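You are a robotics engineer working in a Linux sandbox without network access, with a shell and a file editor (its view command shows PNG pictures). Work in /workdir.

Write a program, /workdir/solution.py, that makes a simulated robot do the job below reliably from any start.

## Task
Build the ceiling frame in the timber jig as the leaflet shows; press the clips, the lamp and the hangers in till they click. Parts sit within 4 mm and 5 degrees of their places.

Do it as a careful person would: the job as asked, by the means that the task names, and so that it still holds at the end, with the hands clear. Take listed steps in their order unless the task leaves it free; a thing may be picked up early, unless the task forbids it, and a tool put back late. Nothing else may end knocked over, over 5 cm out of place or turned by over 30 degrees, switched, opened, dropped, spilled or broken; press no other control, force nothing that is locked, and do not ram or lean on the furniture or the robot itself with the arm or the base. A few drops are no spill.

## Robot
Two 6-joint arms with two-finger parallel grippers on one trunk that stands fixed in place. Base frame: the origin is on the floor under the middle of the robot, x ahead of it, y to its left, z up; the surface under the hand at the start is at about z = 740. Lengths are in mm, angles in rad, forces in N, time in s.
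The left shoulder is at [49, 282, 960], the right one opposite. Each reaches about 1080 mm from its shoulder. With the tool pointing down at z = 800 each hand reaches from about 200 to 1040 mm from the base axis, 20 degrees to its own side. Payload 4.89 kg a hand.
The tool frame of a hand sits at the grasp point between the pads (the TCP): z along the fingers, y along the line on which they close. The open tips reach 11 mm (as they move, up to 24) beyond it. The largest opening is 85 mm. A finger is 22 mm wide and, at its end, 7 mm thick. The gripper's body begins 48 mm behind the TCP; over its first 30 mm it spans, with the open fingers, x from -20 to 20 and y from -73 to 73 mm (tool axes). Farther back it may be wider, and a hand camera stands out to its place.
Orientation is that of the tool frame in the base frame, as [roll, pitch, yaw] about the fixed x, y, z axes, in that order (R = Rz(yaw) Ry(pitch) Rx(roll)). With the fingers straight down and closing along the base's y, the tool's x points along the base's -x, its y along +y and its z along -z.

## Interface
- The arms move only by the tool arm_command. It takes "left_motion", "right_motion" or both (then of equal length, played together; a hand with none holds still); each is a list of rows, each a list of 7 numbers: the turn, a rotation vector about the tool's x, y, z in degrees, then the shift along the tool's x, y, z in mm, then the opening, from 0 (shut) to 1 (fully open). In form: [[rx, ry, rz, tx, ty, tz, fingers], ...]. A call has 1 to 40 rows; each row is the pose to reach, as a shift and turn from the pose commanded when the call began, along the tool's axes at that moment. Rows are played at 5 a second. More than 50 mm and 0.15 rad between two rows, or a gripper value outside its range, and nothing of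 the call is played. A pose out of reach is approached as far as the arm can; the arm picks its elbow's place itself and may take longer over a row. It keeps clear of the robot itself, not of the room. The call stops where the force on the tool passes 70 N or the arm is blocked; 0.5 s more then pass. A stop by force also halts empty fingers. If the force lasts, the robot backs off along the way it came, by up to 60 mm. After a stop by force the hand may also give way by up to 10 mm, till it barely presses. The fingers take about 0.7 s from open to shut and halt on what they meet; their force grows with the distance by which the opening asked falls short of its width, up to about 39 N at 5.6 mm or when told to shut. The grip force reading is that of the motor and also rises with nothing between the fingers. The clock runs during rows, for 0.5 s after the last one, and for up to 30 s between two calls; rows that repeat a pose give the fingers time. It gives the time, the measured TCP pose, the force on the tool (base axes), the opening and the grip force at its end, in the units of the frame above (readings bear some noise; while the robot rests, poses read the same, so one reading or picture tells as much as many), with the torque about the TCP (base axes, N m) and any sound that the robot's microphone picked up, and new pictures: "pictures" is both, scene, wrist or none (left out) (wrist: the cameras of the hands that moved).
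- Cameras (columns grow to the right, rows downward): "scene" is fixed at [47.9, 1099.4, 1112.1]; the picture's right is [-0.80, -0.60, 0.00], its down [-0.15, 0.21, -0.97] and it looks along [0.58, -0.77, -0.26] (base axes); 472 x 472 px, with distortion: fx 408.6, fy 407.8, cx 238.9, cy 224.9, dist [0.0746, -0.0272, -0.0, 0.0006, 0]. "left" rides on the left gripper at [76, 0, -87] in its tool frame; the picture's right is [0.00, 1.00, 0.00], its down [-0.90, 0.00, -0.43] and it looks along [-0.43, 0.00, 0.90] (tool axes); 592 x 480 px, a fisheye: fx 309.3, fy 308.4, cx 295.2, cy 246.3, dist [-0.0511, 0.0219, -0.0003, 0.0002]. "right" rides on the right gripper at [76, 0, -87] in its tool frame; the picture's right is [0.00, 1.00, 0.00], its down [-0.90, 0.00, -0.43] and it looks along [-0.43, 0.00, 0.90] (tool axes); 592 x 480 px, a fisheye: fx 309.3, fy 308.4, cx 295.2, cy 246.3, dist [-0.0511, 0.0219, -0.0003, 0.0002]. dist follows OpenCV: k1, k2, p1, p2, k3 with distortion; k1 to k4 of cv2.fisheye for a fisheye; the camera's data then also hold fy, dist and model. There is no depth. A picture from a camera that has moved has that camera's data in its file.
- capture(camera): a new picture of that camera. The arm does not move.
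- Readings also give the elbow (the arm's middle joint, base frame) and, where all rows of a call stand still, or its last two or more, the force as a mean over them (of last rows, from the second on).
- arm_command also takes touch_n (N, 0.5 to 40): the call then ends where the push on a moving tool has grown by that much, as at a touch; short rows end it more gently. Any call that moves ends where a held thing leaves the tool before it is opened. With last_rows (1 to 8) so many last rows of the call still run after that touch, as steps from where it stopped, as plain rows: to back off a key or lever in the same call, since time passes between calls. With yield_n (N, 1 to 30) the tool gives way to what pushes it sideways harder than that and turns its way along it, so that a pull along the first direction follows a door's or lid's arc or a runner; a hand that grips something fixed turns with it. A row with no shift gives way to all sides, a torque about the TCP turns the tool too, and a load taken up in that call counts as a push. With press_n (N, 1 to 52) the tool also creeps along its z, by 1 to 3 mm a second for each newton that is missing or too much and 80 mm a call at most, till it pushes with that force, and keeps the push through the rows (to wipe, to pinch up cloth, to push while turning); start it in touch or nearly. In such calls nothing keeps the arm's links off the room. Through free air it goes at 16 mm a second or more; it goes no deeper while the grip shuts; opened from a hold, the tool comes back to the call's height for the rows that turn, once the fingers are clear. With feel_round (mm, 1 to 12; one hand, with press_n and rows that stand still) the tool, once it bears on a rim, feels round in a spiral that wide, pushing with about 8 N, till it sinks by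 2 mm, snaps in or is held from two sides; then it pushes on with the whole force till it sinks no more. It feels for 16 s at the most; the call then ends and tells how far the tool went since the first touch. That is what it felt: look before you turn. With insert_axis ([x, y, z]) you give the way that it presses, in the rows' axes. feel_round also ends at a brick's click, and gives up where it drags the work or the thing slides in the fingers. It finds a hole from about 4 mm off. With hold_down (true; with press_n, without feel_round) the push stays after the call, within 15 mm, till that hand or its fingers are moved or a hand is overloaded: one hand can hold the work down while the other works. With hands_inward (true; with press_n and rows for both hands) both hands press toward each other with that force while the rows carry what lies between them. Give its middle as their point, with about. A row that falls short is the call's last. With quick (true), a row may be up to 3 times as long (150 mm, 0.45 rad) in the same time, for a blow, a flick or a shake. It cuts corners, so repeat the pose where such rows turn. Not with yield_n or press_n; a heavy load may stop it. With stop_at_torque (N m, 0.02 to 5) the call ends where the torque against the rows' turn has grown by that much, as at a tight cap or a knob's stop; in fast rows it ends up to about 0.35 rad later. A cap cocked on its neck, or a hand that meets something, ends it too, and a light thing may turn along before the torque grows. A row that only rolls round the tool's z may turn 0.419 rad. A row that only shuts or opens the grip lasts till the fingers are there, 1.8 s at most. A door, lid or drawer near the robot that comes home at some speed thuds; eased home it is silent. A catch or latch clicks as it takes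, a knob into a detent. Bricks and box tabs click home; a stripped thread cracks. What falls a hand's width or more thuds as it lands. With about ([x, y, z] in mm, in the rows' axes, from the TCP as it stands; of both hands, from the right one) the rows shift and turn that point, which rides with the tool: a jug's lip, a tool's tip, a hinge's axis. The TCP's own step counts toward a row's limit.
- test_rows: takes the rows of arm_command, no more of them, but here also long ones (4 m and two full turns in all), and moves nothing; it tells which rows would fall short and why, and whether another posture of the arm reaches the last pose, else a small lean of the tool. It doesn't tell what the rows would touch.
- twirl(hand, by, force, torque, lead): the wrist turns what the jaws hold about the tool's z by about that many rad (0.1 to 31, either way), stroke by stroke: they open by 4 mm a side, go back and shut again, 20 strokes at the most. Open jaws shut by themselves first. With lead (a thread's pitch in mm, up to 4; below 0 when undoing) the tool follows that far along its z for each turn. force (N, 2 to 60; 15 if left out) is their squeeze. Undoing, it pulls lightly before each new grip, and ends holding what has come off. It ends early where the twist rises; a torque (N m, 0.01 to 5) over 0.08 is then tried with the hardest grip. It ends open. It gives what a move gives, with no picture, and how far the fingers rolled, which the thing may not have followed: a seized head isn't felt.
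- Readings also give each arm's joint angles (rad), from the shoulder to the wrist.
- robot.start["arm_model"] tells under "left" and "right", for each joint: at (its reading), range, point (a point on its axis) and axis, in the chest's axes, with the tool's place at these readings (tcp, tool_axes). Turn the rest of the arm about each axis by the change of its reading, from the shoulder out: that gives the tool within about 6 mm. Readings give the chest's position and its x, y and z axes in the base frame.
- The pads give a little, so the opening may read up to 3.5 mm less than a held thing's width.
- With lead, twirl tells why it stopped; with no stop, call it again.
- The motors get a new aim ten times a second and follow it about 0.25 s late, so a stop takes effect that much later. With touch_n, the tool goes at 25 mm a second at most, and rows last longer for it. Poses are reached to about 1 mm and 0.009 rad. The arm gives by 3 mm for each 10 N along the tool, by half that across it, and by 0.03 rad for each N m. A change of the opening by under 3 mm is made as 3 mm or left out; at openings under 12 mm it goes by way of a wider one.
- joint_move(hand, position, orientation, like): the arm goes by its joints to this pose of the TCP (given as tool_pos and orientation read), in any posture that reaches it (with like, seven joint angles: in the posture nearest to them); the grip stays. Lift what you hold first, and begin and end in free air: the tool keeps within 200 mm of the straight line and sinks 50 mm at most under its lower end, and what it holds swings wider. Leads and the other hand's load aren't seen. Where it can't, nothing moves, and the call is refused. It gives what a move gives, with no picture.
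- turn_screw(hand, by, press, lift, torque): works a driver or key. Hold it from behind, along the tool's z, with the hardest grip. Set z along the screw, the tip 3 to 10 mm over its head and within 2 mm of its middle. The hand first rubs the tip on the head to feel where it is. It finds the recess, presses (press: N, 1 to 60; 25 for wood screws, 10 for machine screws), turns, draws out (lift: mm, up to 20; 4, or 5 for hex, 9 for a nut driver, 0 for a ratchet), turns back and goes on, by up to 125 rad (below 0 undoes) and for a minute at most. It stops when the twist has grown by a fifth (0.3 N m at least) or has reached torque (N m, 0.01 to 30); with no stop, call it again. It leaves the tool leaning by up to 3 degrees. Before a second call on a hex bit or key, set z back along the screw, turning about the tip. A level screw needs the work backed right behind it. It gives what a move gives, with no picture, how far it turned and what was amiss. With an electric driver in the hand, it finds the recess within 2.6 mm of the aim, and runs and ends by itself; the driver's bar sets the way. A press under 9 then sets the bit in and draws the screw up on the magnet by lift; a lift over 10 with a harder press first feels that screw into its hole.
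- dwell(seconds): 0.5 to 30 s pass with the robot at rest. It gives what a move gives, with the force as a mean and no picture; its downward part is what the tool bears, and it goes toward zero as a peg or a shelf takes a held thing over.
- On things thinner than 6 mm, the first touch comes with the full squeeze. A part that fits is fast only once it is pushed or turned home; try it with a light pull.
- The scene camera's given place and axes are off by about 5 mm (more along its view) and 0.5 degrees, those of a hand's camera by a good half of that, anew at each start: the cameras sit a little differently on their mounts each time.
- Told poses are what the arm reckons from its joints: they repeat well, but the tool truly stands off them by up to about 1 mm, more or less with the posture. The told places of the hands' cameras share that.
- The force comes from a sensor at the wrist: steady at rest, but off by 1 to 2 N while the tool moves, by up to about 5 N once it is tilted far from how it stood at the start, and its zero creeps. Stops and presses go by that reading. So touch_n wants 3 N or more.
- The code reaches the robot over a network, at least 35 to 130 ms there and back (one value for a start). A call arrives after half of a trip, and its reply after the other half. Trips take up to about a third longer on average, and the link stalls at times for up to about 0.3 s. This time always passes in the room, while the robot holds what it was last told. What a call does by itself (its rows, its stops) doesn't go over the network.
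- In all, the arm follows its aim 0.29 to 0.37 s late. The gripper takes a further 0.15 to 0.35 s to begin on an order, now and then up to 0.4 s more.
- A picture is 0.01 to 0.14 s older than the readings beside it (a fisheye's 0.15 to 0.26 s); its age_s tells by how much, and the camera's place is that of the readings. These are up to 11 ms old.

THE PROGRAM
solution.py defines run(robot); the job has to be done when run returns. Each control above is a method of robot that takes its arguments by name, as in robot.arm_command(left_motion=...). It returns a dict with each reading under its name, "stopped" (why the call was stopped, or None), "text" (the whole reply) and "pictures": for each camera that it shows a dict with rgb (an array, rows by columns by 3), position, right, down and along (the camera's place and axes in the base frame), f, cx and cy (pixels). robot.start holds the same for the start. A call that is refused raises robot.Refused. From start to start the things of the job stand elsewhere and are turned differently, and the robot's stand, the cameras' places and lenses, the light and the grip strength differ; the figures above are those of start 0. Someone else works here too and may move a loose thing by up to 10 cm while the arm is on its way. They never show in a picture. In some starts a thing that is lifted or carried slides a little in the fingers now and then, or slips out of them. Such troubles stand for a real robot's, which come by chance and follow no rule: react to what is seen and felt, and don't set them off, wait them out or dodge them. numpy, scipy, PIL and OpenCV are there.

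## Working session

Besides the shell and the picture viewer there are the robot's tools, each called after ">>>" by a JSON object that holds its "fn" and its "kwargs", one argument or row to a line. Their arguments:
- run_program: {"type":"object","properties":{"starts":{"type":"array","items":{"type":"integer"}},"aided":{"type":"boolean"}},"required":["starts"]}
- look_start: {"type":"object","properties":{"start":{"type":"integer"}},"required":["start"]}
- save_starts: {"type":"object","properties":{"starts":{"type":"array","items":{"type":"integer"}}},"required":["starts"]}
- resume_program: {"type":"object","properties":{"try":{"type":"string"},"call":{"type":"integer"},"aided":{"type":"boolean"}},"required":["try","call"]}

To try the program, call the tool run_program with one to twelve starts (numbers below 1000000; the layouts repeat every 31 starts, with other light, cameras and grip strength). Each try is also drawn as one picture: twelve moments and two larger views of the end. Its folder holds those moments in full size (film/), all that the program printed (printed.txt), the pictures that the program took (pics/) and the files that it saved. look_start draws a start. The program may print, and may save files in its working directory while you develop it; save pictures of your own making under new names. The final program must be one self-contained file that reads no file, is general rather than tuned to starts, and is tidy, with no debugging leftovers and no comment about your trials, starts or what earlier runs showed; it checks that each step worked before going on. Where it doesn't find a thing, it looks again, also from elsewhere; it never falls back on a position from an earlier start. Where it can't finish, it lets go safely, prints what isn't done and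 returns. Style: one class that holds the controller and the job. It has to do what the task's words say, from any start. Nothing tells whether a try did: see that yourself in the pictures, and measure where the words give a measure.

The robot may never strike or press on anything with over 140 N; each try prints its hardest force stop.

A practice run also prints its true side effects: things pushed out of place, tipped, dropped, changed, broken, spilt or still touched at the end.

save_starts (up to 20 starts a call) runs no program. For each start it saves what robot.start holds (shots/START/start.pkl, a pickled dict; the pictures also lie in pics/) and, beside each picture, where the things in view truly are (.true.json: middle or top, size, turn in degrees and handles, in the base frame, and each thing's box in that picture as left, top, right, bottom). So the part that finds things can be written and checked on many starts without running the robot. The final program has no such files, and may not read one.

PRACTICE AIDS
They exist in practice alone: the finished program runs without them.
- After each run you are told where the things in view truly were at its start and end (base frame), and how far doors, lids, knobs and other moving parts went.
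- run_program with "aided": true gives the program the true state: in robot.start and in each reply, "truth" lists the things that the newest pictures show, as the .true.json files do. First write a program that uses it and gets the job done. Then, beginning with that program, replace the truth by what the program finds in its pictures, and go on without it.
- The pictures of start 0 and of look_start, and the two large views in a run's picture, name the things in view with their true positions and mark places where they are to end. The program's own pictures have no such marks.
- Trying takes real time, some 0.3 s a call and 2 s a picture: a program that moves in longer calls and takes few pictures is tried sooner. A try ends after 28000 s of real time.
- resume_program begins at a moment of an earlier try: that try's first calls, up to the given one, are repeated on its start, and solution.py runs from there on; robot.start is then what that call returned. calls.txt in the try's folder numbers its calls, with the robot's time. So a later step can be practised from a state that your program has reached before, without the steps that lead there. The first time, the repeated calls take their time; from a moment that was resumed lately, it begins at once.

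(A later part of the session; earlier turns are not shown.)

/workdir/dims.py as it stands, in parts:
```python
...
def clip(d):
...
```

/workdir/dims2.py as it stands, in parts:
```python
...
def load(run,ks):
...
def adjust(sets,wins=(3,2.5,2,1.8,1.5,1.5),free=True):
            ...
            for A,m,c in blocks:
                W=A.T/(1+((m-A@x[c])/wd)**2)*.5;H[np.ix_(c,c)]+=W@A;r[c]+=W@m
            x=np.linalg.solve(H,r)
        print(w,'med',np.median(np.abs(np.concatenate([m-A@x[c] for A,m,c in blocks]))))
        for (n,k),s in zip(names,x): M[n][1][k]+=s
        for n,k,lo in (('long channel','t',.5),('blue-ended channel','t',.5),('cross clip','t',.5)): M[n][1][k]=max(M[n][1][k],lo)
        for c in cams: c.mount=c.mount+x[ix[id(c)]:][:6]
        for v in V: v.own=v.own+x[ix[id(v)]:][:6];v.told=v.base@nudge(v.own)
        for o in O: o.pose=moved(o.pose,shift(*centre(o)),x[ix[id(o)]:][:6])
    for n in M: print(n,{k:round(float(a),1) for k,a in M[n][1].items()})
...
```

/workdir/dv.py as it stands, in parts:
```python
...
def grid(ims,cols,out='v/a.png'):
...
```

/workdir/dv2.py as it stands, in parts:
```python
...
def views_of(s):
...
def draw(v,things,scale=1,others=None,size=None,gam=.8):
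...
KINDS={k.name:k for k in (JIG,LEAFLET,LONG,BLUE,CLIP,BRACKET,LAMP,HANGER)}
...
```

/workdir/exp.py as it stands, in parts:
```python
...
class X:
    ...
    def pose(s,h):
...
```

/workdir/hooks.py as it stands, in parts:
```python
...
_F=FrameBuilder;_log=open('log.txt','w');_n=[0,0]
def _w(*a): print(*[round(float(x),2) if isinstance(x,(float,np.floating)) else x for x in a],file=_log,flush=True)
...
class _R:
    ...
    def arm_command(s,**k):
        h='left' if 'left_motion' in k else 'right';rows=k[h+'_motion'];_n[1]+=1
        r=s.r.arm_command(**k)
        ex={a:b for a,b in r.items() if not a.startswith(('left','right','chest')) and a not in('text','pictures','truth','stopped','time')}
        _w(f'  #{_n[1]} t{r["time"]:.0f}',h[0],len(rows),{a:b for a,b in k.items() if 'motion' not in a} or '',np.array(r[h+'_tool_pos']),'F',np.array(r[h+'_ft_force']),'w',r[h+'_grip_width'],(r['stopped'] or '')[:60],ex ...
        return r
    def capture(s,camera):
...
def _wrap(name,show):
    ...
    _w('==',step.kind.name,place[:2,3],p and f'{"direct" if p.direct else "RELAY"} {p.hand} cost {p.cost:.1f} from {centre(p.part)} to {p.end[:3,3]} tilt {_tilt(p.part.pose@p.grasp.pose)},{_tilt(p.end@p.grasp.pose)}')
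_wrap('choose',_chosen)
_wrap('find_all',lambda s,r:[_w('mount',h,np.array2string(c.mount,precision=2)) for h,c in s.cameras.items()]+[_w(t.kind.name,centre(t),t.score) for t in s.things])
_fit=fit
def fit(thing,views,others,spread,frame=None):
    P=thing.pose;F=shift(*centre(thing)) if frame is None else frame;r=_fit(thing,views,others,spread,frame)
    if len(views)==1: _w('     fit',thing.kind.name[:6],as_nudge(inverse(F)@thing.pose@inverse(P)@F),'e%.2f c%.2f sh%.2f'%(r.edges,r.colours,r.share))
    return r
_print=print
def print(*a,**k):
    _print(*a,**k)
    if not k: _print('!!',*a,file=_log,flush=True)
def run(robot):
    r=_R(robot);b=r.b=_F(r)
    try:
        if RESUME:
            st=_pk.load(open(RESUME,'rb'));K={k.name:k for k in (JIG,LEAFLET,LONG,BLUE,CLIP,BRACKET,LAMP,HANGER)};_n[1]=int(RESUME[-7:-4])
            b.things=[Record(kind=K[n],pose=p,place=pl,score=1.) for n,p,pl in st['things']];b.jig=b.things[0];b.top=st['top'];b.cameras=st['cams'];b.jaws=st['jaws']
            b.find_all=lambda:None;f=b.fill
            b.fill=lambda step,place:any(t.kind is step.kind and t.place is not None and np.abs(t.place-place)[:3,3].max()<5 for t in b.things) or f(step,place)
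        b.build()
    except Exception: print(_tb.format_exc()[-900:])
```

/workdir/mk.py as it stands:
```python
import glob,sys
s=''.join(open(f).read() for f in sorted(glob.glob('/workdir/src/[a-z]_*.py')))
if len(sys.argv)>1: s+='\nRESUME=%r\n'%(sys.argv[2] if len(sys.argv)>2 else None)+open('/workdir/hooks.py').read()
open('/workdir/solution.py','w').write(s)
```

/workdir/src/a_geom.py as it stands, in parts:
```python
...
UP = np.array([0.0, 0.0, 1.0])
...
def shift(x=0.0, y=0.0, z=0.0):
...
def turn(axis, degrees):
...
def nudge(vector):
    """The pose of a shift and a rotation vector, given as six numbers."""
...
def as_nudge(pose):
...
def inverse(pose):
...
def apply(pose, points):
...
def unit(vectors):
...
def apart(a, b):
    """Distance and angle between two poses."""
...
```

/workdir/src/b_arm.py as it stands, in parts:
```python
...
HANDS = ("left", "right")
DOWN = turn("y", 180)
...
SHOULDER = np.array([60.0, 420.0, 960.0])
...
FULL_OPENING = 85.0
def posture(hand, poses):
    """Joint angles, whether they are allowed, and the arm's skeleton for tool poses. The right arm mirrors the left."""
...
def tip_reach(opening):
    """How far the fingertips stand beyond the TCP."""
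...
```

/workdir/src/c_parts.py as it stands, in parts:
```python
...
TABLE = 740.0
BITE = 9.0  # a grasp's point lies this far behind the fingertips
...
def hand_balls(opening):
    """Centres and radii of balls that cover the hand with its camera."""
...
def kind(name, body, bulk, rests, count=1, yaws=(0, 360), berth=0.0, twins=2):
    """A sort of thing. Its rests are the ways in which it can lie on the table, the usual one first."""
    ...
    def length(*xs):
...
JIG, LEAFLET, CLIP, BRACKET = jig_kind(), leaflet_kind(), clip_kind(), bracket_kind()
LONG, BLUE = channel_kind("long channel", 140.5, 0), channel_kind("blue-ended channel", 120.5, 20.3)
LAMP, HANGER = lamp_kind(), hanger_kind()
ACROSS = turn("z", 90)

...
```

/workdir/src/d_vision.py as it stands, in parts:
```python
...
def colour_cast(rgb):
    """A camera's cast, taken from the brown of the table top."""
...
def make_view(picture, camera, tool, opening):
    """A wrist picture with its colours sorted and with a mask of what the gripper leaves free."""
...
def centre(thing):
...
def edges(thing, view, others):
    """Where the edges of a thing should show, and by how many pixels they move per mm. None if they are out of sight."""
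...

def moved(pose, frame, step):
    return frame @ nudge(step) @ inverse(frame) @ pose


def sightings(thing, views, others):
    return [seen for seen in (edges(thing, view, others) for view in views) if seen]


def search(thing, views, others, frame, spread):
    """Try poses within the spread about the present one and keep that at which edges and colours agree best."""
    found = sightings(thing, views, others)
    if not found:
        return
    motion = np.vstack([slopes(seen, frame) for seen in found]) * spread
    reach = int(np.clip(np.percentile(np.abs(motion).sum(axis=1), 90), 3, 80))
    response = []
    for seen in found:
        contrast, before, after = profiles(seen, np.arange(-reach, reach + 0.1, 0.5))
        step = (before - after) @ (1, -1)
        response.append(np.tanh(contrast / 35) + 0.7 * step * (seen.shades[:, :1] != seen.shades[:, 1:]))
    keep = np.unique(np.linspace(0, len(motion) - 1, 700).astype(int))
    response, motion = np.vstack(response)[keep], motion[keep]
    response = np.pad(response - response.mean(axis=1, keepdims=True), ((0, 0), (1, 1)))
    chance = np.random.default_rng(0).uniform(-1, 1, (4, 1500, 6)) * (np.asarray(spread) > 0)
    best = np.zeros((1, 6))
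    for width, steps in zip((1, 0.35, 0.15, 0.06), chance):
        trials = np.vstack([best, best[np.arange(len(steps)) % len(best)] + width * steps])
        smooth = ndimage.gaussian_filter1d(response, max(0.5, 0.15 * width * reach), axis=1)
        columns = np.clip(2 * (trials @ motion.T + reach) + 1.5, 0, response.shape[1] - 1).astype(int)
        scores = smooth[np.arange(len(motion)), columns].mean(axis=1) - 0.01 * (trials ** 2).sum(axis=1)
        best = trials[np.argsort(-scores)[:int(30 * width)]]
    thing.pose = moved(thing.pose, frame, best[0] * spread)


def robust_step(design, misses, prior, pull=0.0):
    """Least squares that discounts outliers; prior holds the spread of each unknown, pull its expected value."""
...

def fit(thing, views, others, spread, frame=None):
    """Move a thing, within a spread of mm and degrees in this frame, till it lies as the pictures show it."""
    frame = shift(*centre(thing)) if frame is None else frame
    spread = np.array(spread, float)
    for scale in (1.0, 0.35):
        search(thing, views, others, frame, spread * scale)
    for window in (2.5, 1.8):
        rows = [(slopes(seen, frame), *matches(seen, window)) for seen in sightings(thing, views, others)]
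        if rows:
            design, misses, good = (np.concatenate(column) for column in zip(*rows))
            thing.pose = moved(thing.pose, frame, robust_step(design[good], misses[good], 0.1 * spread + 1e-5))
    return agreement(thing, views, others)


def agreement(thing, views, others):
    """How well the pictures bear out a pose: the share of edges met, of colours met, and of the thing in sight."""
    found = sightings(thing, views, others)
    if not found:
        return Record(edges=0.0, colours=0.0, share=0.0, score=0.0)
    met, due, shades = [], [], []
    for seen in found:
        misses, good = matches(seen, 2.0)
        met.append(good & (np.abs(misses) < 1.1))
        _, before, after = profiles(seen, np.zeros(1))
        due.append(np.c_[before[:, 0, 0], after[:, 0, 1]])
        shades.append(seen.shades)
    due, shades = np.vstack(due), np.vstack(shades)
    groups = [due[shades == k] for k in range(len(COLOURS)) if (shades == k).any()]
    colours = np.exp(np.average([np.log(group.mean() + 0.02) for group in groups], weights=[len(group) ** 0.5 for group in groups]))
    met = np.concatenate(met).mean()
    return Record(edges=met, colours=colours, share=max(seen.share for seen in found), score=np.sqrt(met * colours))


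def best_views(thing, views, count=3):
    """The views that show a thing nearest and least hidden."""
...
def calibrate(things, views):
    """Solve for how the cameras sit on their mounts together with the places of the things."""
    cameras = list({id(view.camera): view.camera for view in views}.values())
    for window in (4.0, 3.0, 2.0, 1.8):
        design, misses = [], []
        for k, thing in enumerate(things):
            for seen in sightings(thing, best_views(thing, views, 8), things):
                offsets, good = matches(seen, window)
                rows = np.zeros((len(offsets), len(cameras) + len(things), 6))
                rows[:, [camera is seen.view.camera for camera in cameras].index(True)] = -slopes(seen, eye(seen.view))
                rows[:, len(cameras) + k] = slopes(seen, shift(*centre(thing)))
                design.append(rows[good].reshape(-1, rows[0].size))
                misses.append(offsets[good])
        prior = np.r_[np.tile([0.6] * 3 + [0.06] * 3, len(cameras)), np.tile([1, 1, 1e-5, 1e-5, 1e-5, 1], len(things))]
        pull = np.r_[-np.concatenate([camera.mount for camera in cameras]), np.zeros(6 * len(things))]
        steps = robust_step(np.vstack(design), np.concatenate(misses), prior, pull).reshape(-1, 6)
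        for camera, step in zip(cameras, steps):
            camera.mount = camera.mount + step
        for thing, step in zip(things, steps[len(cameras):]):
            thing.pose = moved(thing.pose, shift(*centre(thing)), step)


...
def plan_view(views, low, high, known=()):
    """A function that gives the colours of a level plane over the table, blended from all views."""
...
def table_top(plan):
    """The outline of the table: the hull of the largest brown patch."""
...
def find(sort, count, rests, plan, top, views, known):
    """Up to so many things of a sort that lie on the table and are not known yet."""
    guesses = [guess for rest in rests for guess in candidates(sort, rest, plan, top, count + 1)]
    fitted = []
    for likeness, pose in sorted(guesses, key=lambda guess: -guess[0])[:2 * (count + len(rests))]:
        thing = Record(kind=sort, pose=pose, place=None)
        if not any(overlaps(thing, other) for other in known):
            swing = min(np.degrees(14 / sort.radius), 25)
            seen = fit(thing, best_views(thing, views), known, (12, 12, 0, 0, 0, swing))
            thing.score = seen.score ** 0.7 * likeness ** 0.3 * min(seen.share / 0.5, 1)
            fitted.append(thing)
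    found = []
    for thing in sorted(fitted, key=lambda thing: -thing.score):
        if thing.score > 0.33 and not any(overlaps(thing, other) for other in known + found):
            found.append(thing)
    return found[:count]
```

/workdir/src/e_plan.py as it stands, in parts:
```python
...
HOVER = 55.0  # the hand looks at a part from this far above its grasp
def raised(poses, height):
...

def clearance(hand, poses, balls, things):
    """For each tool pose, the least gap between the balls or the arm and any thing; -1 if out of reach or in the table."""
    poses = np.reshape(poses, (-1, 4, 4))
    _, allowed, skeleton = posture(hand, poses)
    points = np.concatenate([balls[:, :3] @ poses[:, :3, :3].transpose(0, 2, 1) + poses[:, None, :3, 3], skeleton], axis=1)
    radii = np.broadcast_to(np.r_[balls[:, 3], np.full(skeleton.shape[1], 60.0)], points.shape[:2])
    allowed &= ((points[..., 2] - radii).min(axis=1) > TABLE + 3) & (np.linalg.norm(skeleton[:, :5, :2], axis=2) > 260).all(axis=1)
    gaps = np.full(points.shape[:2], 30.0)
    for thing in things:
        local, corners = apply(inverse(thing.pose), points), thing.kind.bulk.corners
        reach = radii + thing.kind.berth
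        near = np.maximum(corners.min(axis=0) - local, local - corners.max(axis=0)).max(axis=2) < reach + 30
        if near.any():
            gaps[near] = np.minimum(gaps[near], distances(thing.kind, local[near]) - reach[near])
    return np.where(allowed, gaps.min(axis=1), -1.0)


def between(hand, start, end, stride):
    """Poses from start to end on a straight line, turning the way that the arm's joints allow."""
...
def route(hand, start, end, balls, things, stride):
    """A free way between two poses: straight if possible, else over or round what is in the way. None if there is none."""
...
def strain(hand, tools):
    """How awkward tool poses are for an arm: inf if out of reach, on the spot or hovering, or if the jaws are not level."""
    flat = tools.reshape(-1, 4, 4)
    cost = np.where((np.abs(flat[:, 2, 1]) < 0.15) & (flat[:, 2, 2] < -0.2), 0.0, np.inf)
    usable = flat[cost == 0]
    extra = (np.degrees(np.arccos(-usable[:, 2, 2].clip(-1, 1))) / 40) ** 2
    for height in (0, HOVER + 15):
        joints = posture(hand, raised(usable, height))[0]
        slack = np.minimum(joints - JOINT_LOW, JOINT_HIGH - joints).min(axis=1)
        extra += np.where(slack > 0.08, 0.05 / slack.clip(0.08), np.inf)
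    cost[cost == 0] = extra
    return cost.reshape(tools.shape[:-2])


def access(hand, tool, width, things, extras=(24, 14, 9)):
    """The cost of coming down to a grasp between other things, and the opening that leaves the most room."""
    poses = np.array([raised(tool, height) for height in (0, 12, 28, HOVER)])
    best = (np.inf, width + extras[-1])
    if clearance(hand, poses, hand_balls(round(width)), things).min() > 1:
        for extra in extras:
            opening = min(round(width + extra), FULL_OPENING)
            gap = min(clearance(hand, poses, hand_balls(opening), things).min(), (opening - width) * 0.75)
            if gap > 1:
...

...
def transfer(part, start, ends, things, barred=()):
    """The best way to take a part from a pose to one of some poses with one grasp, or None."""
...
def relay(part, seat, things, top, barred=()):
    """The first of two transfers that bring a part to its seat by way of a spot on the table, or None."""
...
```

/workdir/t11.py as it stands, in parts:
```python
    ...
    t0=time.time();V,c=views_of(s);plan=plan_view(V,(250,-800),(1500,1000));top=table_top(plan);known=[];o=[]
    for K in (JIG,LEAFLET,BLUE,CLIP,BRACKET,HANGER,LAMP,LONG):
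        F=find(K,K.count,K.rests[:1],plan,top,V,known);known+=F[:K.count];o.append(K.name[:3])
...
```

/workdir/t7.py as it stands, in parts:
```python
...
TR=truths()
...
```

```bash
cd /workdir && export OMP_NUM_THREADS=1 OPENBLAS_NUM_THREADS=1 && python - <<'E'
s=open('src/d_vision.py').read()
def rep(a,b,n=1):
    global s
    assert s.count(a)>=1,a
    s=s.replace(a,b)
rep('''def moved(pose, frame, step):
    return frame @ nudge(step) @ inverse(frame) @ pose


def sightings(thing, views, others):
    return [seen for seen in (edges(thing, view, others) for view in views) if seen]


def search(thing, views, others, frame, spread):
    """Try poses within the spread about the present one and keep that at which edges and colours agree best."""
    found = sightings(thing, views, others)''','''def move(group, frame, step):
    for thing in group:
        thing.pose = frame @ nudge(step) @ inverse(frame) @ thing.pose


def sightings(group, views, others):
    return [seen for seen in (edges(thing, view, others) for thing in group for view in views) if seen]


def search(group, views, others, frame, spread):
    """Try poses within the spread about the present one and keep that at which edges and colours agree best."""
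    found = sightings(group, views, others)''')
rep("    thing.pose = moved(thing.pose, frame, best[0] * spread)","    move(group, frame, best[0] * spread)")
rep('''def fit(thing, views, others, spread, frame=None):
    """Move a thing, within a spread of mm and degrees in this frame, till it lies as the pictures show it."""
    frame = shift(*centre(thing)) if frame is None else frame
''','''def level_frame(thing):
    """Upright axes at a thing's middle, with x along its length."""
    return shift(*centre(thing)) @ turn("z", np.degrees(np.arctan2(thing.pose[1, 0], thing.pose[0, 0])))


def fit(group, views, others, spread, frame=None):
    """Move things as one, within a spread of mm and degrees in this frame, till they lie as the pictures show."""
    frame = level_frame(group[0]) if frame is None else frame
''')
rep("search(thing, views, others, frame, spread * scale)","search(group, views, others, frame, spread * scale)")
rep("for seen in sightings(thing, views, others)]\n        if rows:","for seen in sightings(group, views, others)]\n        if rows:")
rep('''thing.pose = moved(thing.pose, frame, robust_step(design[good], misses[good], 0.1 * spread + 1e-5))
    return agreement(thing, views, others)''','''move(group, frame, robust_step(design[good], misses[good], 0.1 * spread + 1e-5))
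    return agreement(group, views, others)''')
rep("def agreement(thing, views, others)","def agreement(group, views, others)")
rep("    found = sightings(thing, views, others)","    found = sightings(group, views, others)")
rep("sightings(thing, best_views","sightings([thing], best_views")
rep("thing.pose = moved(thing.pose, shift(*centre(thing)), step)","move([thing], shift(*centre(thing)), step)")
rep('''            swing = min(np.degrees(14 / sort.radius), 25)
            seen = fit(thing, best_views(thing, views), known, (12, 12, 0, 0, 0, swing))
''','''            spread = (max(12, sort.radius / 4), 12, 0, 0, 0, min(np.degrees(14 / sort.radius), 25))
            seen = fit([thing], best_views(thing, views), known, spread)
''')
open('src/d_vision.py','w').write(s)
s=open('dims2.py').read()
s=s.replace("fit(o,","fit([o],").replace("o.pose=moved(o.pose,shift(*centre(o)),x[ix[id(o)]:][:6])","move([o],shift(*centre(o)),x[ix[id(o)]:][:6])")
open('dims2.py','w').write(s)
s=open('t11.py').read()
s=s.replace("(JIG,LEAFLET,BLUE,CLIP,BRACKET,HANGER,LAMP,LONG)","(JIG,LEAFLET,BLUE,LONG,CLIP,BRACKET,HANGER,LAMP)")
open('t11.py','w').write(s)
E
(python t11.py 0 2 5 8 12 16 > o1 &  python t11.py 17 19 23 24 26 27 > o2; wait; cat o1 o2)
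```

```text
0 11s jig 81 lea 67 blu 78 75 lon 78 62!(518,412,1) cro 85 82 77 65 lam 79 cei 51 50 spo 57
2 12s jig 69 lea 55 blu 82 69 lon 72 67 cro 79 76 75 69 lam 69 cei 40 39 spo 53
5 11s jig 76 lea 72 blu 78 76 lon 74 71!(647,368,-179) cro 81 79 78 70 lam 76 cei 53 44 spo 57
8 10s jig 72 lea 66!(1186,86,-89) blu 88 65 lon 80 72 cro 79 74 70 69 lam 63 cei 54 43 spo 47
12 10s jig 72 lea 71 blu 79 71 lon 72 67 cro 77 76 74 74 lam 73 cei 48 46 spo 61
16 11s jig 74 lea 60 blu 85 83 lon 76 72 cro 83 81 80 77 lam 74 cei 44 42 spo 62
17 11s jig 75 lea 65 blu 83 77 lon 71 69 cro 80 79 77 75 lam 73 cei 59 53 spo 62
19 11s jig 74 lea 82!(1140,62,-92) blu 78 77 lon 72 69 cro 78 76 75 74 lam 74 cei 46 42 spo 48
23 11s jig 74 lea 75 blu 78 70 lon 73 68 cro 72 69 64 63 lam 66 cei 49 41 spo 50
24 11s jig 73 lea 75 blu 82 80 lon 83 76 cro 74 72 71 68 lam 68 cei 47 41 spo 55
26 11s jig 66 lea 73 blu 73 71 lon 79 72 cro 82 79 78 77 lam 71 cei 46 46 spo 55
27 11s jig 71 lea 67 blu 79 74 lon 88 72 cro 76 74 74 67 lam 67 cei 51 49 spo 55
```

```bash
cd /workdir && export OMP_NUM_THREADS=1 OPENBLAS_NUM_THREADS=1 && cat > t19.py <<'E'
from dv2 import *
ims=[]
for s,xy in ((0,(518,412)),(5,(647,368))):
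    print([(c,y) for n,c,y,_ in TR[s] if n=='long channel'])
    V,c=views_of(s);T=[Record(kind=KINDS[n],pose=p) for n,p in pickle.load(open(f'v/found{s}.pkl','rb'))]
    t=min(T,key=lambda t:np.linalg.norm(centre(t)[:2]-xy))
    for v in best_views(t,V): ims.append(draw(v,[t],1.3,others=[],size=420))
grid(ims,3)
E
python t19.py
```

```text
[(array([570., 414., 753.]), 1.0), (array([884., 568., 753.]), 109.0)]
[(array([593., 457., 753.]), -1.0), (array([651., 361., 753.]), 1.0)]
```

View /workdir/v/a.png

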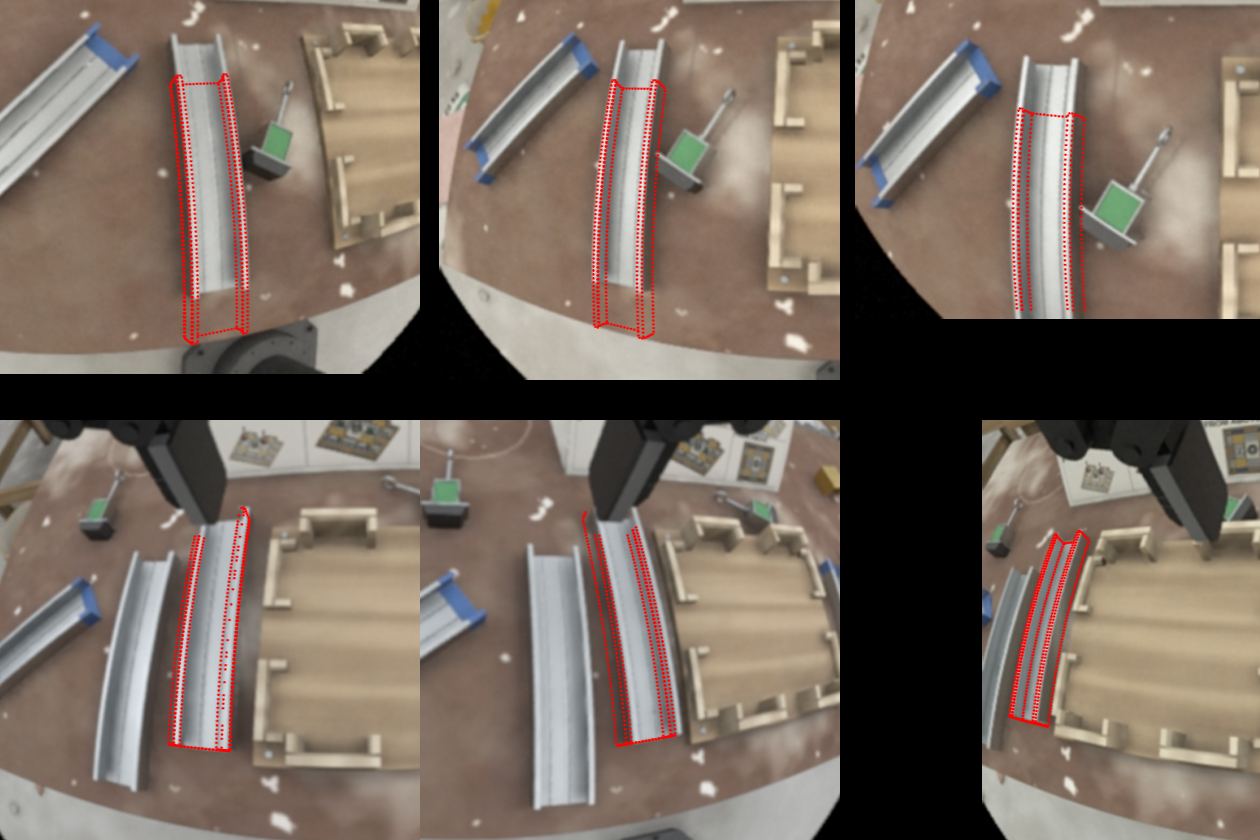

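```bash
cd /workdir && export OMP_NUM_THREADS=1 OPENBLAS_NUM_THREADS=1 && python - <<'E'
s=open('src/d_vision.py').read()
def rep(a,b,n=1):
    global s
    assert s.count(a)>=1,a
    s=s.replace(a,b)
rep('''def agreement(group''','''def best_fit(thing, starts, views, others, spread, frame=None):
    """Fit a thing from several nudges of its pose and keep the result that agrees best."""
    pose, axes, results = thing.pose, level_frame(thing) if frame is None else frame, []
    for start in starts:
        thing.pose = pose
        move([thing], axes, start)
        results.append((fit([thing], views, others, spread, frame), thing.pose))
    seen, thing.pose = max(results, key=lambda result: result[0].score * min(result[0].share, 0.4))
    return seen


def level_spread(sort, distance):
    """The spread of a thing that may have slid so far on the table."""
    return distance, distance, 0, 0, 0, min(np.degrees(1.2 * distance / sort.radius), 25)


def agreement(group''')
rep('''            spread = (max(12, sort.radius / 4), 12, 0, 0, 0, min(np.degrees(14 / sort.radius), 25))
            seen = fit([thing], best_views(thing, views), known, spread)
''','''            seen = fit([thing], best_views(thing, views), known, level_spread(sort, 12))
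''')
rep('''            found.append(thing)
    return found[:count]''','''            found.append(thing)
    for thing in found[:count] if sort.radius > 100 else []:
        starts = [(share * sort.radius, 0, 0, 0, 0, 0) for share in (0, -0.08, 0.08, -0.16, 0.16)]
        best_fit(thing, starts, best_views(thing, views, 4), known + found, level_spread(sort, 10))
    return found[:count]''')
open('src/d_vision.py','w').write(s)

s=open('src/e_plan.py').read()
rep('''def clearance(hand''','''def backed(tools, distance):
    """Tool poses drawn back as nearly upward as the jaws allow."""
    jaws = tools[..., :3, 1]
    result = tools.copy()
    result[..., :3, 3] += distance * unit(UP - jaws * jaws[..., 2:])
    return result


def clearance(hand''')
rep('''    """How awkward tool poses are for an arm: inf if out of reach, on the spot or hovering, or if the jaws are not level."""''',
'''    """How awkward tool poses are for an arm; inf if out of reach, on the spot or hovering, or if far from level."""''')
rep("(np.abs(flat[:, 2, 1]) < 0.15)","(np.abs(flat[:, 2, 1]) < 0.72)")
rep("/ 40) ** 2\n","/ 40) ** 2 + 18 * np.abs(usable[:, 2, 1])\n")
rep("posture(hand, raised(usable, height))","posture(hand, backed(usable, height))")
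rep("np.array([raised(tool, height) for height in (0, 12, 28, HOVER)])","np.array([backed(tool, height) for height in (0, 12, 28, HOVER)])")
open('src/e_plan.py','w').write(s)
E
cat > src/f_job.py <<'E'


# ---------------------------------------------------------------- the controller and the job

HIGH = 1060.0
SURVEYS = [{"left": [(520, 250, 0), (560, 560, 0), (790, 560, -75), (790, 230, 75)],
            "right": [(520, -380, 0), (560, -80, 0), (790, -100, -75), (790, -380, 75)]},
           {"left": [(650, 100, 60), (680, 400, -50), (650, 680, 40), (830, 400, 0)],
            "right": [(650, 50, -60), (680, -250, 50), (650, -550, -40), (830, -250, 0)]}]
PARKED = {"left": shift(400, 620, HIGH) @ DOWN, "right": shift(400, -620, HIGH) @ DOWN}
TRIES = [(0, 0), (0, 0), (2, 0), (-2, 0), (0, 2), (0, -2)]  # offsets from the seat, till a part goes home
HARDEST_PUSH = 32.0


class FrameBuilder:
    """Builds the ceiling frame. A step that goes wrong raises RuntimeError; the builder looks again and retries."""

    def __init__(self, robot):
        self.robot, self.reading = robot, robot.start
        self.cameras = {hand: Record(mount=np.zeros(6), cast=colour_cast(robot.start["pictures"][hand]["rgb"]))
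                        for hand in HANDS}
        self.jaws = dict.fromkeys(HANDS, FULL_OPENING)
        self.things, self.jig, self.top, self.held, self.clicked = [], None, None, None, False

    # ------------------------------------------------------------ moving and looking

    def tool(self, hand):
        pose = shift(*self.reading[f"{hand}_tool_pos"])
        pose[:3, :3] = Rotation.from_euler("xyz", self.reading[f"{hand}_orientation"]).as_matrix()
        return pose

    def width(self, hand):
        return float(np.clip(self.reading[f"{hand}_grip_width"], 0, FULL_OPENING))

    def play(self, hand, poses, **options):
        """Move through tool poses. Returns why the arm stopped short, or None."""
        for first in range(0, len(poses), 38):
            steps = [as_nudge(inverse(self.tool(hand)) @ pose) for pose in poses[first:first + 38]]
            rows = [[*map(float, step[[3, 4, 5, 0, 1, 2]]), self.jaws[hand] / FULL_OPENING] for step in steps]
            try:
                self.reading = self.robot.arm_command(**{f"{hand}_motion": rows}, **options)
            except self.robot.Refused as refusal:
                raise RuntimeError(f"the move was refused: {refusal}") from refusal
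            self.clicked |= any(sound in str(self.reading.get("heard")) for sound in ("snap", "click"))
            if self.held and self.held.hand == hand:
                self.held.part.pose = self.tool(hand) @ self.held.offset
                if self.width(hand) < 15:
                    self.held = None
                    raise RuntimeError("the part slipped out of the fingers")
            if self.reading["stopped"]:
                return self.reading["stopped"]
        return None

    def line(self, hand, goal, stride=30.0, **options):
        return self.play(hand, between(hand, self.tool(hand), goal, stride), **options)

    def rise(self, hand, height, stride=30.0, **options):
        return self.line(hand, raised(self.tool(hand), height), stride, **options)

    def grip(self, hand, opening):
        self.jaws[hand] = min(opening, FULL_OPENING)
        self.play(hand, [self.tool(hand)])

    def others(self, part):
        return [thing for thing in self.things if thing is not part]

    def travel(self, hand, goal):
        """Go to a pose by a free way and come to rest there."""
        balls, things = hand_balls(round(max(self.jaws[hand], self.width(hand)))), self.things
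        if self.held and self.held.hand == hand:
            load = apply(self.held.offset, self.held.part.kind.bulk.points)
            balls, things = np.vstack([balls, np.c_[load, np.zeros(len(load))]]), self.others(self.held.part)
        poses = route(hand, self.tool(hand), goal, balls, things, 30.0 if self.held else 45.0)
        if poses is None:
            raise RuntimeError("no free way")
        stopped = self.play(hand, poses + [goal] * 2)
        if stopped or apart(self.tool(hand), goal)[0] > 8:
            raise RuntimeError(stopped or "the arm fell short")

    def look(self, hand):
        picture = self.robot.capture(camera=hand)["pictures"][hand]
        return make_view(picture, self.cameras[hand], self.tool(hand), self.width(hand))

    def park(self, hand):
        if apart(self.tool(hand), PARKED[hand])[0] > 20:
            self.travel(hand, PARKED[hand])

    def lookout(self, hand, spot, yaw):
        """Take a picture of a spot from near by, with the hand turned by about so many degrees."""
        shoulder = SHOULDER * (1, 1 if hand == "left" else -1, 1)
        heading = np.degrees(np.arctan2(*(spot - shoulder)[1::-1]))
        poses = np.array([shift(*spot) @ turn("z", heading) @ turn("y", -lean) @ shift(z=distance)
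                          @ turn("z", yaw) @ DOWN for lean in (0, 15, 30, 45, 60) for distance in (160, 210, 280)])
        free = clearance(hand, poses, hand_balls(FULL_OPENING), self.things) > 25
        if not free.any():
            raise RuntimeError("no view of that spot")
        self.jaws[hand] = FULL_OPENING
        self.travel(hand, poses[free.argmax()])
        return self.look(hand)

    # ------------------------------------------------------------ finding the things

    def missing(self, sort):
        return sort.count - sum(thing.kind is sort for thing in self.things)

    def survey(self):
        """Look over the whole table, if need be from a second set of places, and find the things not yet known."""
        for hand in HANDS:
            if self.jig:
                self.park(hand)
            else:
                self.rise(hand, HIGH - self.tool(hand)[2, 3])
        views, fixed = [], list(self.things)
        for stations in SURVEYS:
            for hand in HANDS:
                self.jaws[hand] = FULL_OPENING
                for x, y, yaw in stations[hand]:
                    self.travel(hand, shift(x, y, HIGH) @ turn("z", yaw) @ DOWN)
                    views.append(self.look(hand))
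                self.park(hand)
            plan = plan_view(views, (250, -800), (1500, 1000), fixed)
            self.top, self.things = table_top(plan) if self.top is None else self.top, list(fixed)
            for usual in (True, False):
                for sort in filter(self.missing, SORTS):
                    rests = sort.rests[:1] if usual else sort.rests
                    self.things += find(sort, self.missing(sort), rests, plan, self.top, views, self.things)
            if not any(map(self.missing, SORTS)):
                break
        return views

    def find_all(self):
        views = self.survey()
        if any(map(self.missing, SORTS)):
            raise RuntimeError("not found: " + ", ".join(sort.name for sort in filter(self.missing, SORTS)))
        self.jig = self.things[0]
        calibrate([thing for thing in self.things if thing.kind is not LEAFLET and thing.kind is not LAMP], views)

    def find_loose(self):
        """Forget where the loose parts were and search the table for them anew."""
        self.things = [thing for thing in self.things if thing.place is not None or not thing.kind.grasps]
        self.survey()

    def relocate(self, hand, part):
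        """Find a part again that is not where it was."""
        spot, others = np.r_[centre(part)[:2], TABLE + 30], self.others(part)
        views = [self.lookout(hand, spot, yaw) for yaw in (-35, 35)]
        plan = plan_view(views, spot[:2] - 240, spot[:2] + 240, others)
        found = find(part.kind, 1, part.kind.rests, plan, self.top, views, others)
        if found:
            part.pose = found[0].pose
        else:
            self.find_loose()

    def jig_in_view(self, view):
        """The jig's pose as this picture shows it, with all that is seated in it."""
        built = [Record(kind=thing.kind, pose=thing.pose) for thing in self.things
                 if thing is self.jig or thing.place is not None]
        others = built + ([self.held.part] if self.held else [])
        seen = fit(built, [view], others, (3, 3, 2, 0.3, 0.3, 0.5), shift(*view.tool[:3, 3]))
        return built[0].pose if seen.edges > 0.45 else self.jig.pose

    # ------------------------------------------------------------ handling a part

    def take(self, plan):
        hand, part, grasp = plan.hand, plan.part, plan.grasp
        self.park(HANDS[hand == "left"])
        self.jaws[hand] = access(hand, part.pose @ grasp.pose, grasp.width, self.others(part))[1]
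        self.travel(hand, backed(part.pose @ grasp.pose, HOVER))
        seen = fit([part], [self.look(hand)], self.things, level_spread(part.kind, 13))
        if seen.edges < 0.55 or seen.score < 0.45:
            raise RuntimeError("the part is not where it was")
        tool = part.pose @ grasp.pose
        cost, self.jaws[hand] = access(hand, tool, grasp.width, self.others(part))
        if np.isinf(cost):
            raise RuntimeError("no room for the fingers")
        self.line(hand, backed(tool, HOVER - 10))
        if self.line(hand, tool, 10.0, touch_n=6) and apart(self.tool(hand), tool)[0] > 4:
            raise RuntimeError("the fingers met something")
        self.grip(hand, 0)
        if abs(self.width(hand) - grasp.width) > 4:
            raise RuntimeError("the grasp missed")
        self.held = Record(part=part, hand=hand, offset=inverse(self.tool(hand)) @ part.pose, origin=part.pose)
        if self.rise(hand, 50):
            raise RuntimeError("the lift was stopped")
        self.fit_in_hand(hand, self.look(hand))

    def fit_in_hand(self, hand, view):
        """See how the part lies in the fingers now."""
        part, tool = self.held.part, self.tool(hand)
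        pads = tool @ shift(z=tip_reach(self.width(hand)) - BITE)
        seen = fit([part], [view], [], (8, 1.5, 8, 1.5, 10, 3), pads)
        if seen.edges < 0.7:
            starts = [(x, 0, z, 0, 0, 0) for x, z in ((0, 0), (12, 0), (-12, 0), (0, 12))]
            starts += [(0, 0, 0, 0, swing, 0) for swing in (-18, 18, -36, 36)]
            seen = best_fit(part, starts, [view], [], (8, 1.5, 8, 1.5, 10, 3), pads)
        if seen.edges < 0.5:
            part.pose = tool @ self.held.offset
            raise RuntimeError("the part is not in the fingers as it should be")
        self.held.offset = inverse(tool) @ part.pose

    def hover(self, hand, pose, height):
        """Bring the held part over a pose, allowing for any slide in the fingers. Returns a picture from there."""
        for _ in range(3):
            self.travel(hand, raised(pose @ inverse(self.held.offset), height))
            view = self.look(hand)
            self.fit_in_hand(hand, view)
            distance, angle = apart(self.held.part.pose, raised(pose, height))
            if distance < 8 and angle < 4:
                break
        opening = min(round(self.width(hand) + 8), FULL_OPENING)
        if clearance(hand, pose @ inverse(self.held.offset), hand_balls(opening), self.others(self.held.part))[0] < 0:
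            raise RuntimeError("no room for the hand with this hold")
        return view

    def let_go(self, hand):
        self.held = None
        self.grip(hand, self.width(hand) + 10)
        self.line(hand, backed(self.tool(hand), HOVER))

    def lay_down(self, hand, pose):
        """Lower the held part to a pose, till it is borne, and let go."""
        tool = pose @ inverse(self.held.offset)
        self.line(hand, raised(tool, 18))
        self.line(hand, raised(tool, -8), 4.0, touch_n=4)
        self.let_go(hand)

    def press(self, hand, tool):
        """Push the held part down till it clicks or the push is as hard as it may be, then ease off."""
        idle, aim = self.reading[f"{hand}_ft_force"][2], self.tool(hand)[2, 3]
        for depth in (aim - tool[2, 3] + 9, 4, 4, 4, 4, 4):
            self.rise(hand, -depth, 2.0)
            aim -= depth
            if self.clicked or self.reading[f"{hand}_ft_force"][2] - idle > HARDEST_PUSH:
                break
        self.rise(hand, self.tool(hand)[2, 3] - aim, 4.0)

    def lower(self, hand, tool, step):
        """Lower the held part into its seat. Returns whether it went home."""
        self.clicked = False
        self.line(hand, raised(tool, step.entry + 14), 10.0)
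        self.line(hand, raised(tool, step.entry + 3), 5.0, touch_n=6)
        for force in (6, 13):
            self.line(hand, raised(tool, -5), 3.0, touch_n=force)
            height = self.tool(hand)[2, 3] - tool[2, 3]
            self.note("touch", (self.tool(hand) - tool)[:3, 3])
            if height < (9 if step.clicks else 2.5):
                if step.clicks and not self.clicked:
                    self.press(hand, tool)
                return self.clicked or not step.clicks
        return False

    def insert(self, plan, step):
        hand, part = plan.hand, plan.part
        place = inverse(self.jig.pose) @ plan.end
        for offset in TRIES:
            jig = self.jig_in_view(self.hover(hand, plan.end, step.entry + 24))
            tool = jig @ shift(*offset) @ place @ inverse(self.held.offset)
            if self.lower(hand, tool, step):
                break
            self.line(hand, raised(tool, step.entry + 10), 5.0)
        else:
            raise RuntimeError("the part does not go home")
        self.let_go(hand)
        self.play(hand, [self.tool(hand)] * 2)
        view = self.look(hand)
        jig = self.jig_in_view(view)
        part.pose = jig @ place
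        seen = fit([part], [view], self.things, (5, 5, 0, 0, 0, 4))
        distance, angle = apart(jig @ place, part.pose)
        self.note("seated", as_nudge(inverse(jig @ place) @ part.pose), seen.edges)
        part.pose = self.jig.pose @ (place if step.clicks else inverse(jig) @ part.pose)
        if not step.clicks and (distance > 3 or angle > 3 or seen.edges < 0.5):
            raise RuntimeError("the part does not sit in its place")
        part.place = place

    def note(self, *words):
        pass

    def free_hand(self, hand):
        """Put back what the hand holds, open it and draw it clear."""
        if self.held:
            origin = self.held.origin
            self.travel(hand, raised(origin @ inverse(self.held.offset), 50))
            self.lay_down(hand, origin)
        else:
            self.grip(hand, max(self.jaws[hand], self.width(hand) + 10))
            self.line(hand, backed(self.tool(hand), 40))

    # ------------------------------------------------------------ the job

    def choose(self, step, place, barred):
        """Which part to take for a place and how: straight there if possible, else to a spot for a new grasp."""
        seat = self.jig.pose @ place
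        parts = [thing for thing in self.things if thing.kind is step.kind and thing.place is None]
        for direct in (True, False):
            plans = [transfer(part, part.pose, seat @ step.kind.twins, self.things, barred) if direct
                     else relay(part, seat, self.things, self.top, barred) for part in parts]
            if any(plans):
                plan = min(filter(None, plans), key=lambda plan: plan.cost)
                plan.direct = direct
                return plan
        return None

    def fill(self, step, place):
        """Seat one part."""
        failed = []
        for _ in range(12):
            plan = self.choose(step, place, [key for key in failed if failed.count(key) > 1])
            if plan is None:
                if None in failed:
                    break
                failed = [None]
                self.find_loose()
                continue
            try:
                self.take(plan)
                if plan.direct:
                    return self.insert(plan, step)
                self.hover(plan.hand, plan.end, 40)
                self.lay_down(plan.hand, plan.end)
            except RuntimeError as trouble:
                print(f"{step.kind.name}: {trouble}; looking again")
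                failed.append(plan.key)
                try:
                    self.free_hand(plan.hand)
                except RuntimeError:
                    self.free_hand(plan.hand)
                self.relocate(plan.hand, plan.part)
        raise RuntimeError(f"a {step.kind.name} could not be seated")

    def build(self):
        to_do = [(step, place) for step in STEPS for place in step.places]
        try:
            self.find_all()
            while to_do:
                self.fill(*to_do[0])
                to_do.pop(0)
        except RuntimeError as trouble:
            print(f"Stopped: {trouble}. Not done:", ", ".join(step.kind.name for step, _ in to_do))
        for hand in HANDS:
            self.park(hand)


def run(robot):
    FrameBuilder(robot).build()
E
python - <<'E'
import re
s=open('/workdir/src/c_parts.py').read()
a=s.index('ACROSS = ')
s=s[:a]+'''SORTS = (JIG, LEAFLET, BLUE, LONG, CLIP, BRACKET, HANGER, LAMP)  # the most distinct first
ACROSS = turn("z", 90)

# The leaflet's steps: each part's places in the jig, how far it sinks in, and whether it clicks home.
STEPS = [Record(kind=LONG, places=[shift(x, 0, 12) @ ACROSS for x in (70, -70)], entry=14, clicks=False),
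         Record(kind=BLUE, places=[shift(0, y, 39) for y in (75, -75)], entry=14, clicks=False),
         Record(kind=CLIP, places=[shift(x, y, 27.8) @ ACROSS for x in (70, -70) for y in (75, -75)],
                entry=39, clicks=True),
         Record(kind=BRACKET, places=[shift(z=29.8) @ ACROSS], entry=39, clicks=False),
         Record(kind=LAMP, places=[shift(z=20)], entry=48, clicks=True),
         Record(kind=HANGER, places=[shift(0, y, 52.3) for y in (75, -75)], entry=16, clicks=True)]
'''
open('/workdir/src/c_parts.py','w').write(s)
s=open('/workdir/hooks.py').read()
s=s.replace('''def fit(thing,views,others,spread,frame=None):
    P=thing.pose;F=shift(*centre(thing)) if frame is None else frame;r=_fit(thing,views,others,spread,frame)''','''def fit(group,views,others,spread,frame=None):
    thing=group[0];P=thing.pose;F=level_frame(thing) if frame is None else frame;r=_fit(group,views,others,spread,frame)''')
s=s.replace("ex={a:b for a,b in r.items() if not a.startswith(('left','right','chest'))","ex={a:b for a,b in r.items() if not a.startswith(('left','right','chest','stopped'))")
s=s.replace("(r['stopped'] or '')[:60]","(r['stopped'] or '').replace('the force on the tool changed by as much as was asked','touch').replace('stopped in ','').split(';')[0][:70]")
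s=s.replace("    r=_R(robot);b=r.b=_F(r)\n","    r=_R(robot)\n    if RESUME: r.start=dict(r.start,pictures={h:dict(rgb=np.full((9,9,3),100,np.uint8)) for h in HANDS})\n    b=r.b=_F(r)\n")
s=s.replace("if not k: _print('!!',*a,","if not k: _print('!!',*a,").replace("    _print(*a,**k)\n","    _print(*a,**k) if k else _print('#%d'%_n[1],*a)\n")
s=s.replace("_wrap('choose',_chosen)","_wrap('choose',_chosen)\n_wrap('relocate',lambda s,r,h,p:_w('   relocated',centre(p),p.pose[2,:3]))\n_wrap('survey',lambda s,r:_w('   survey',len(r),[(t.kind.name[:4],centre(t).round().tolist()) for t in s.things if t.place is None]))")
open('/workdir/hooks.py','w').write(s)
E
python mk.py dev && python -c "import solution" && rm -f log.txt; (python t11.py 0 2 5 8 12 16 > o1 &  python t11.py 17 19 23 24 26 27 > o2; wait; cat o1 o2)
```

```text
0 17s jig 81 lea 67 blu 78 75 lon 78 71 cro 85 82 76 63 lam 79 cei 51 51 spo 58
2 17s jig 69 lea 55 blu 82 69 lon 71 68 cro 79 76 75 70 lam 69 cei 40 39 spo 53
5 16s jig 76 lea 72 blu 78 76 lon 74 71!(647,368,-179) cro 81 79 78 71 lam 76 cei 53 44 spo 56
8 16s jig 73 lea 66!(1187,86,-88) blu 88 66 lon 80 72 cro 78 74 70 69 lam 63 cei 54 43 spo 47
12 15s jig 72 lea 71 blu 80 71 lon 72 66 cro 77 77 75 74 lam 73 cei 48 45 spo 60
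16 16s jig 74 lea 61 blu 85 83 lon 76 72 cro 83 81 80 77 lam 74 cei 44 42 spo 62
17 17s jig 75 lea 65 blu 83 77 lon 71 69 cro 80 79 77 75 lam 73 cei 59 52 spo 61
19 17s jig 74 lea 82!(1141,62,-92) blu 78 77 lon 73 69 cro 79 76 75 74 lam 74 cei 46 42 spo 48
23 16s jig 74 lea 75 blu 77 70 lon 73 68 cro 72 69 64 63 lam 66 cei 49 42 spo 49
24 16s jig 73 lea 75 blu 82 80 lon 83 76 cro 74 72 71 68 lam 68 cei 47 41 spo 55
26 16s jig 66 lea 73 blu 73 72 lon 79 72 cro 82 79 78 77 lam 71 cei 46 46 spo 55
27 16s jig 71 lea 67 blu 79 74 lon 88 72 cro 76 74 74 67 lam 67 cei 51 49 spo 56
```

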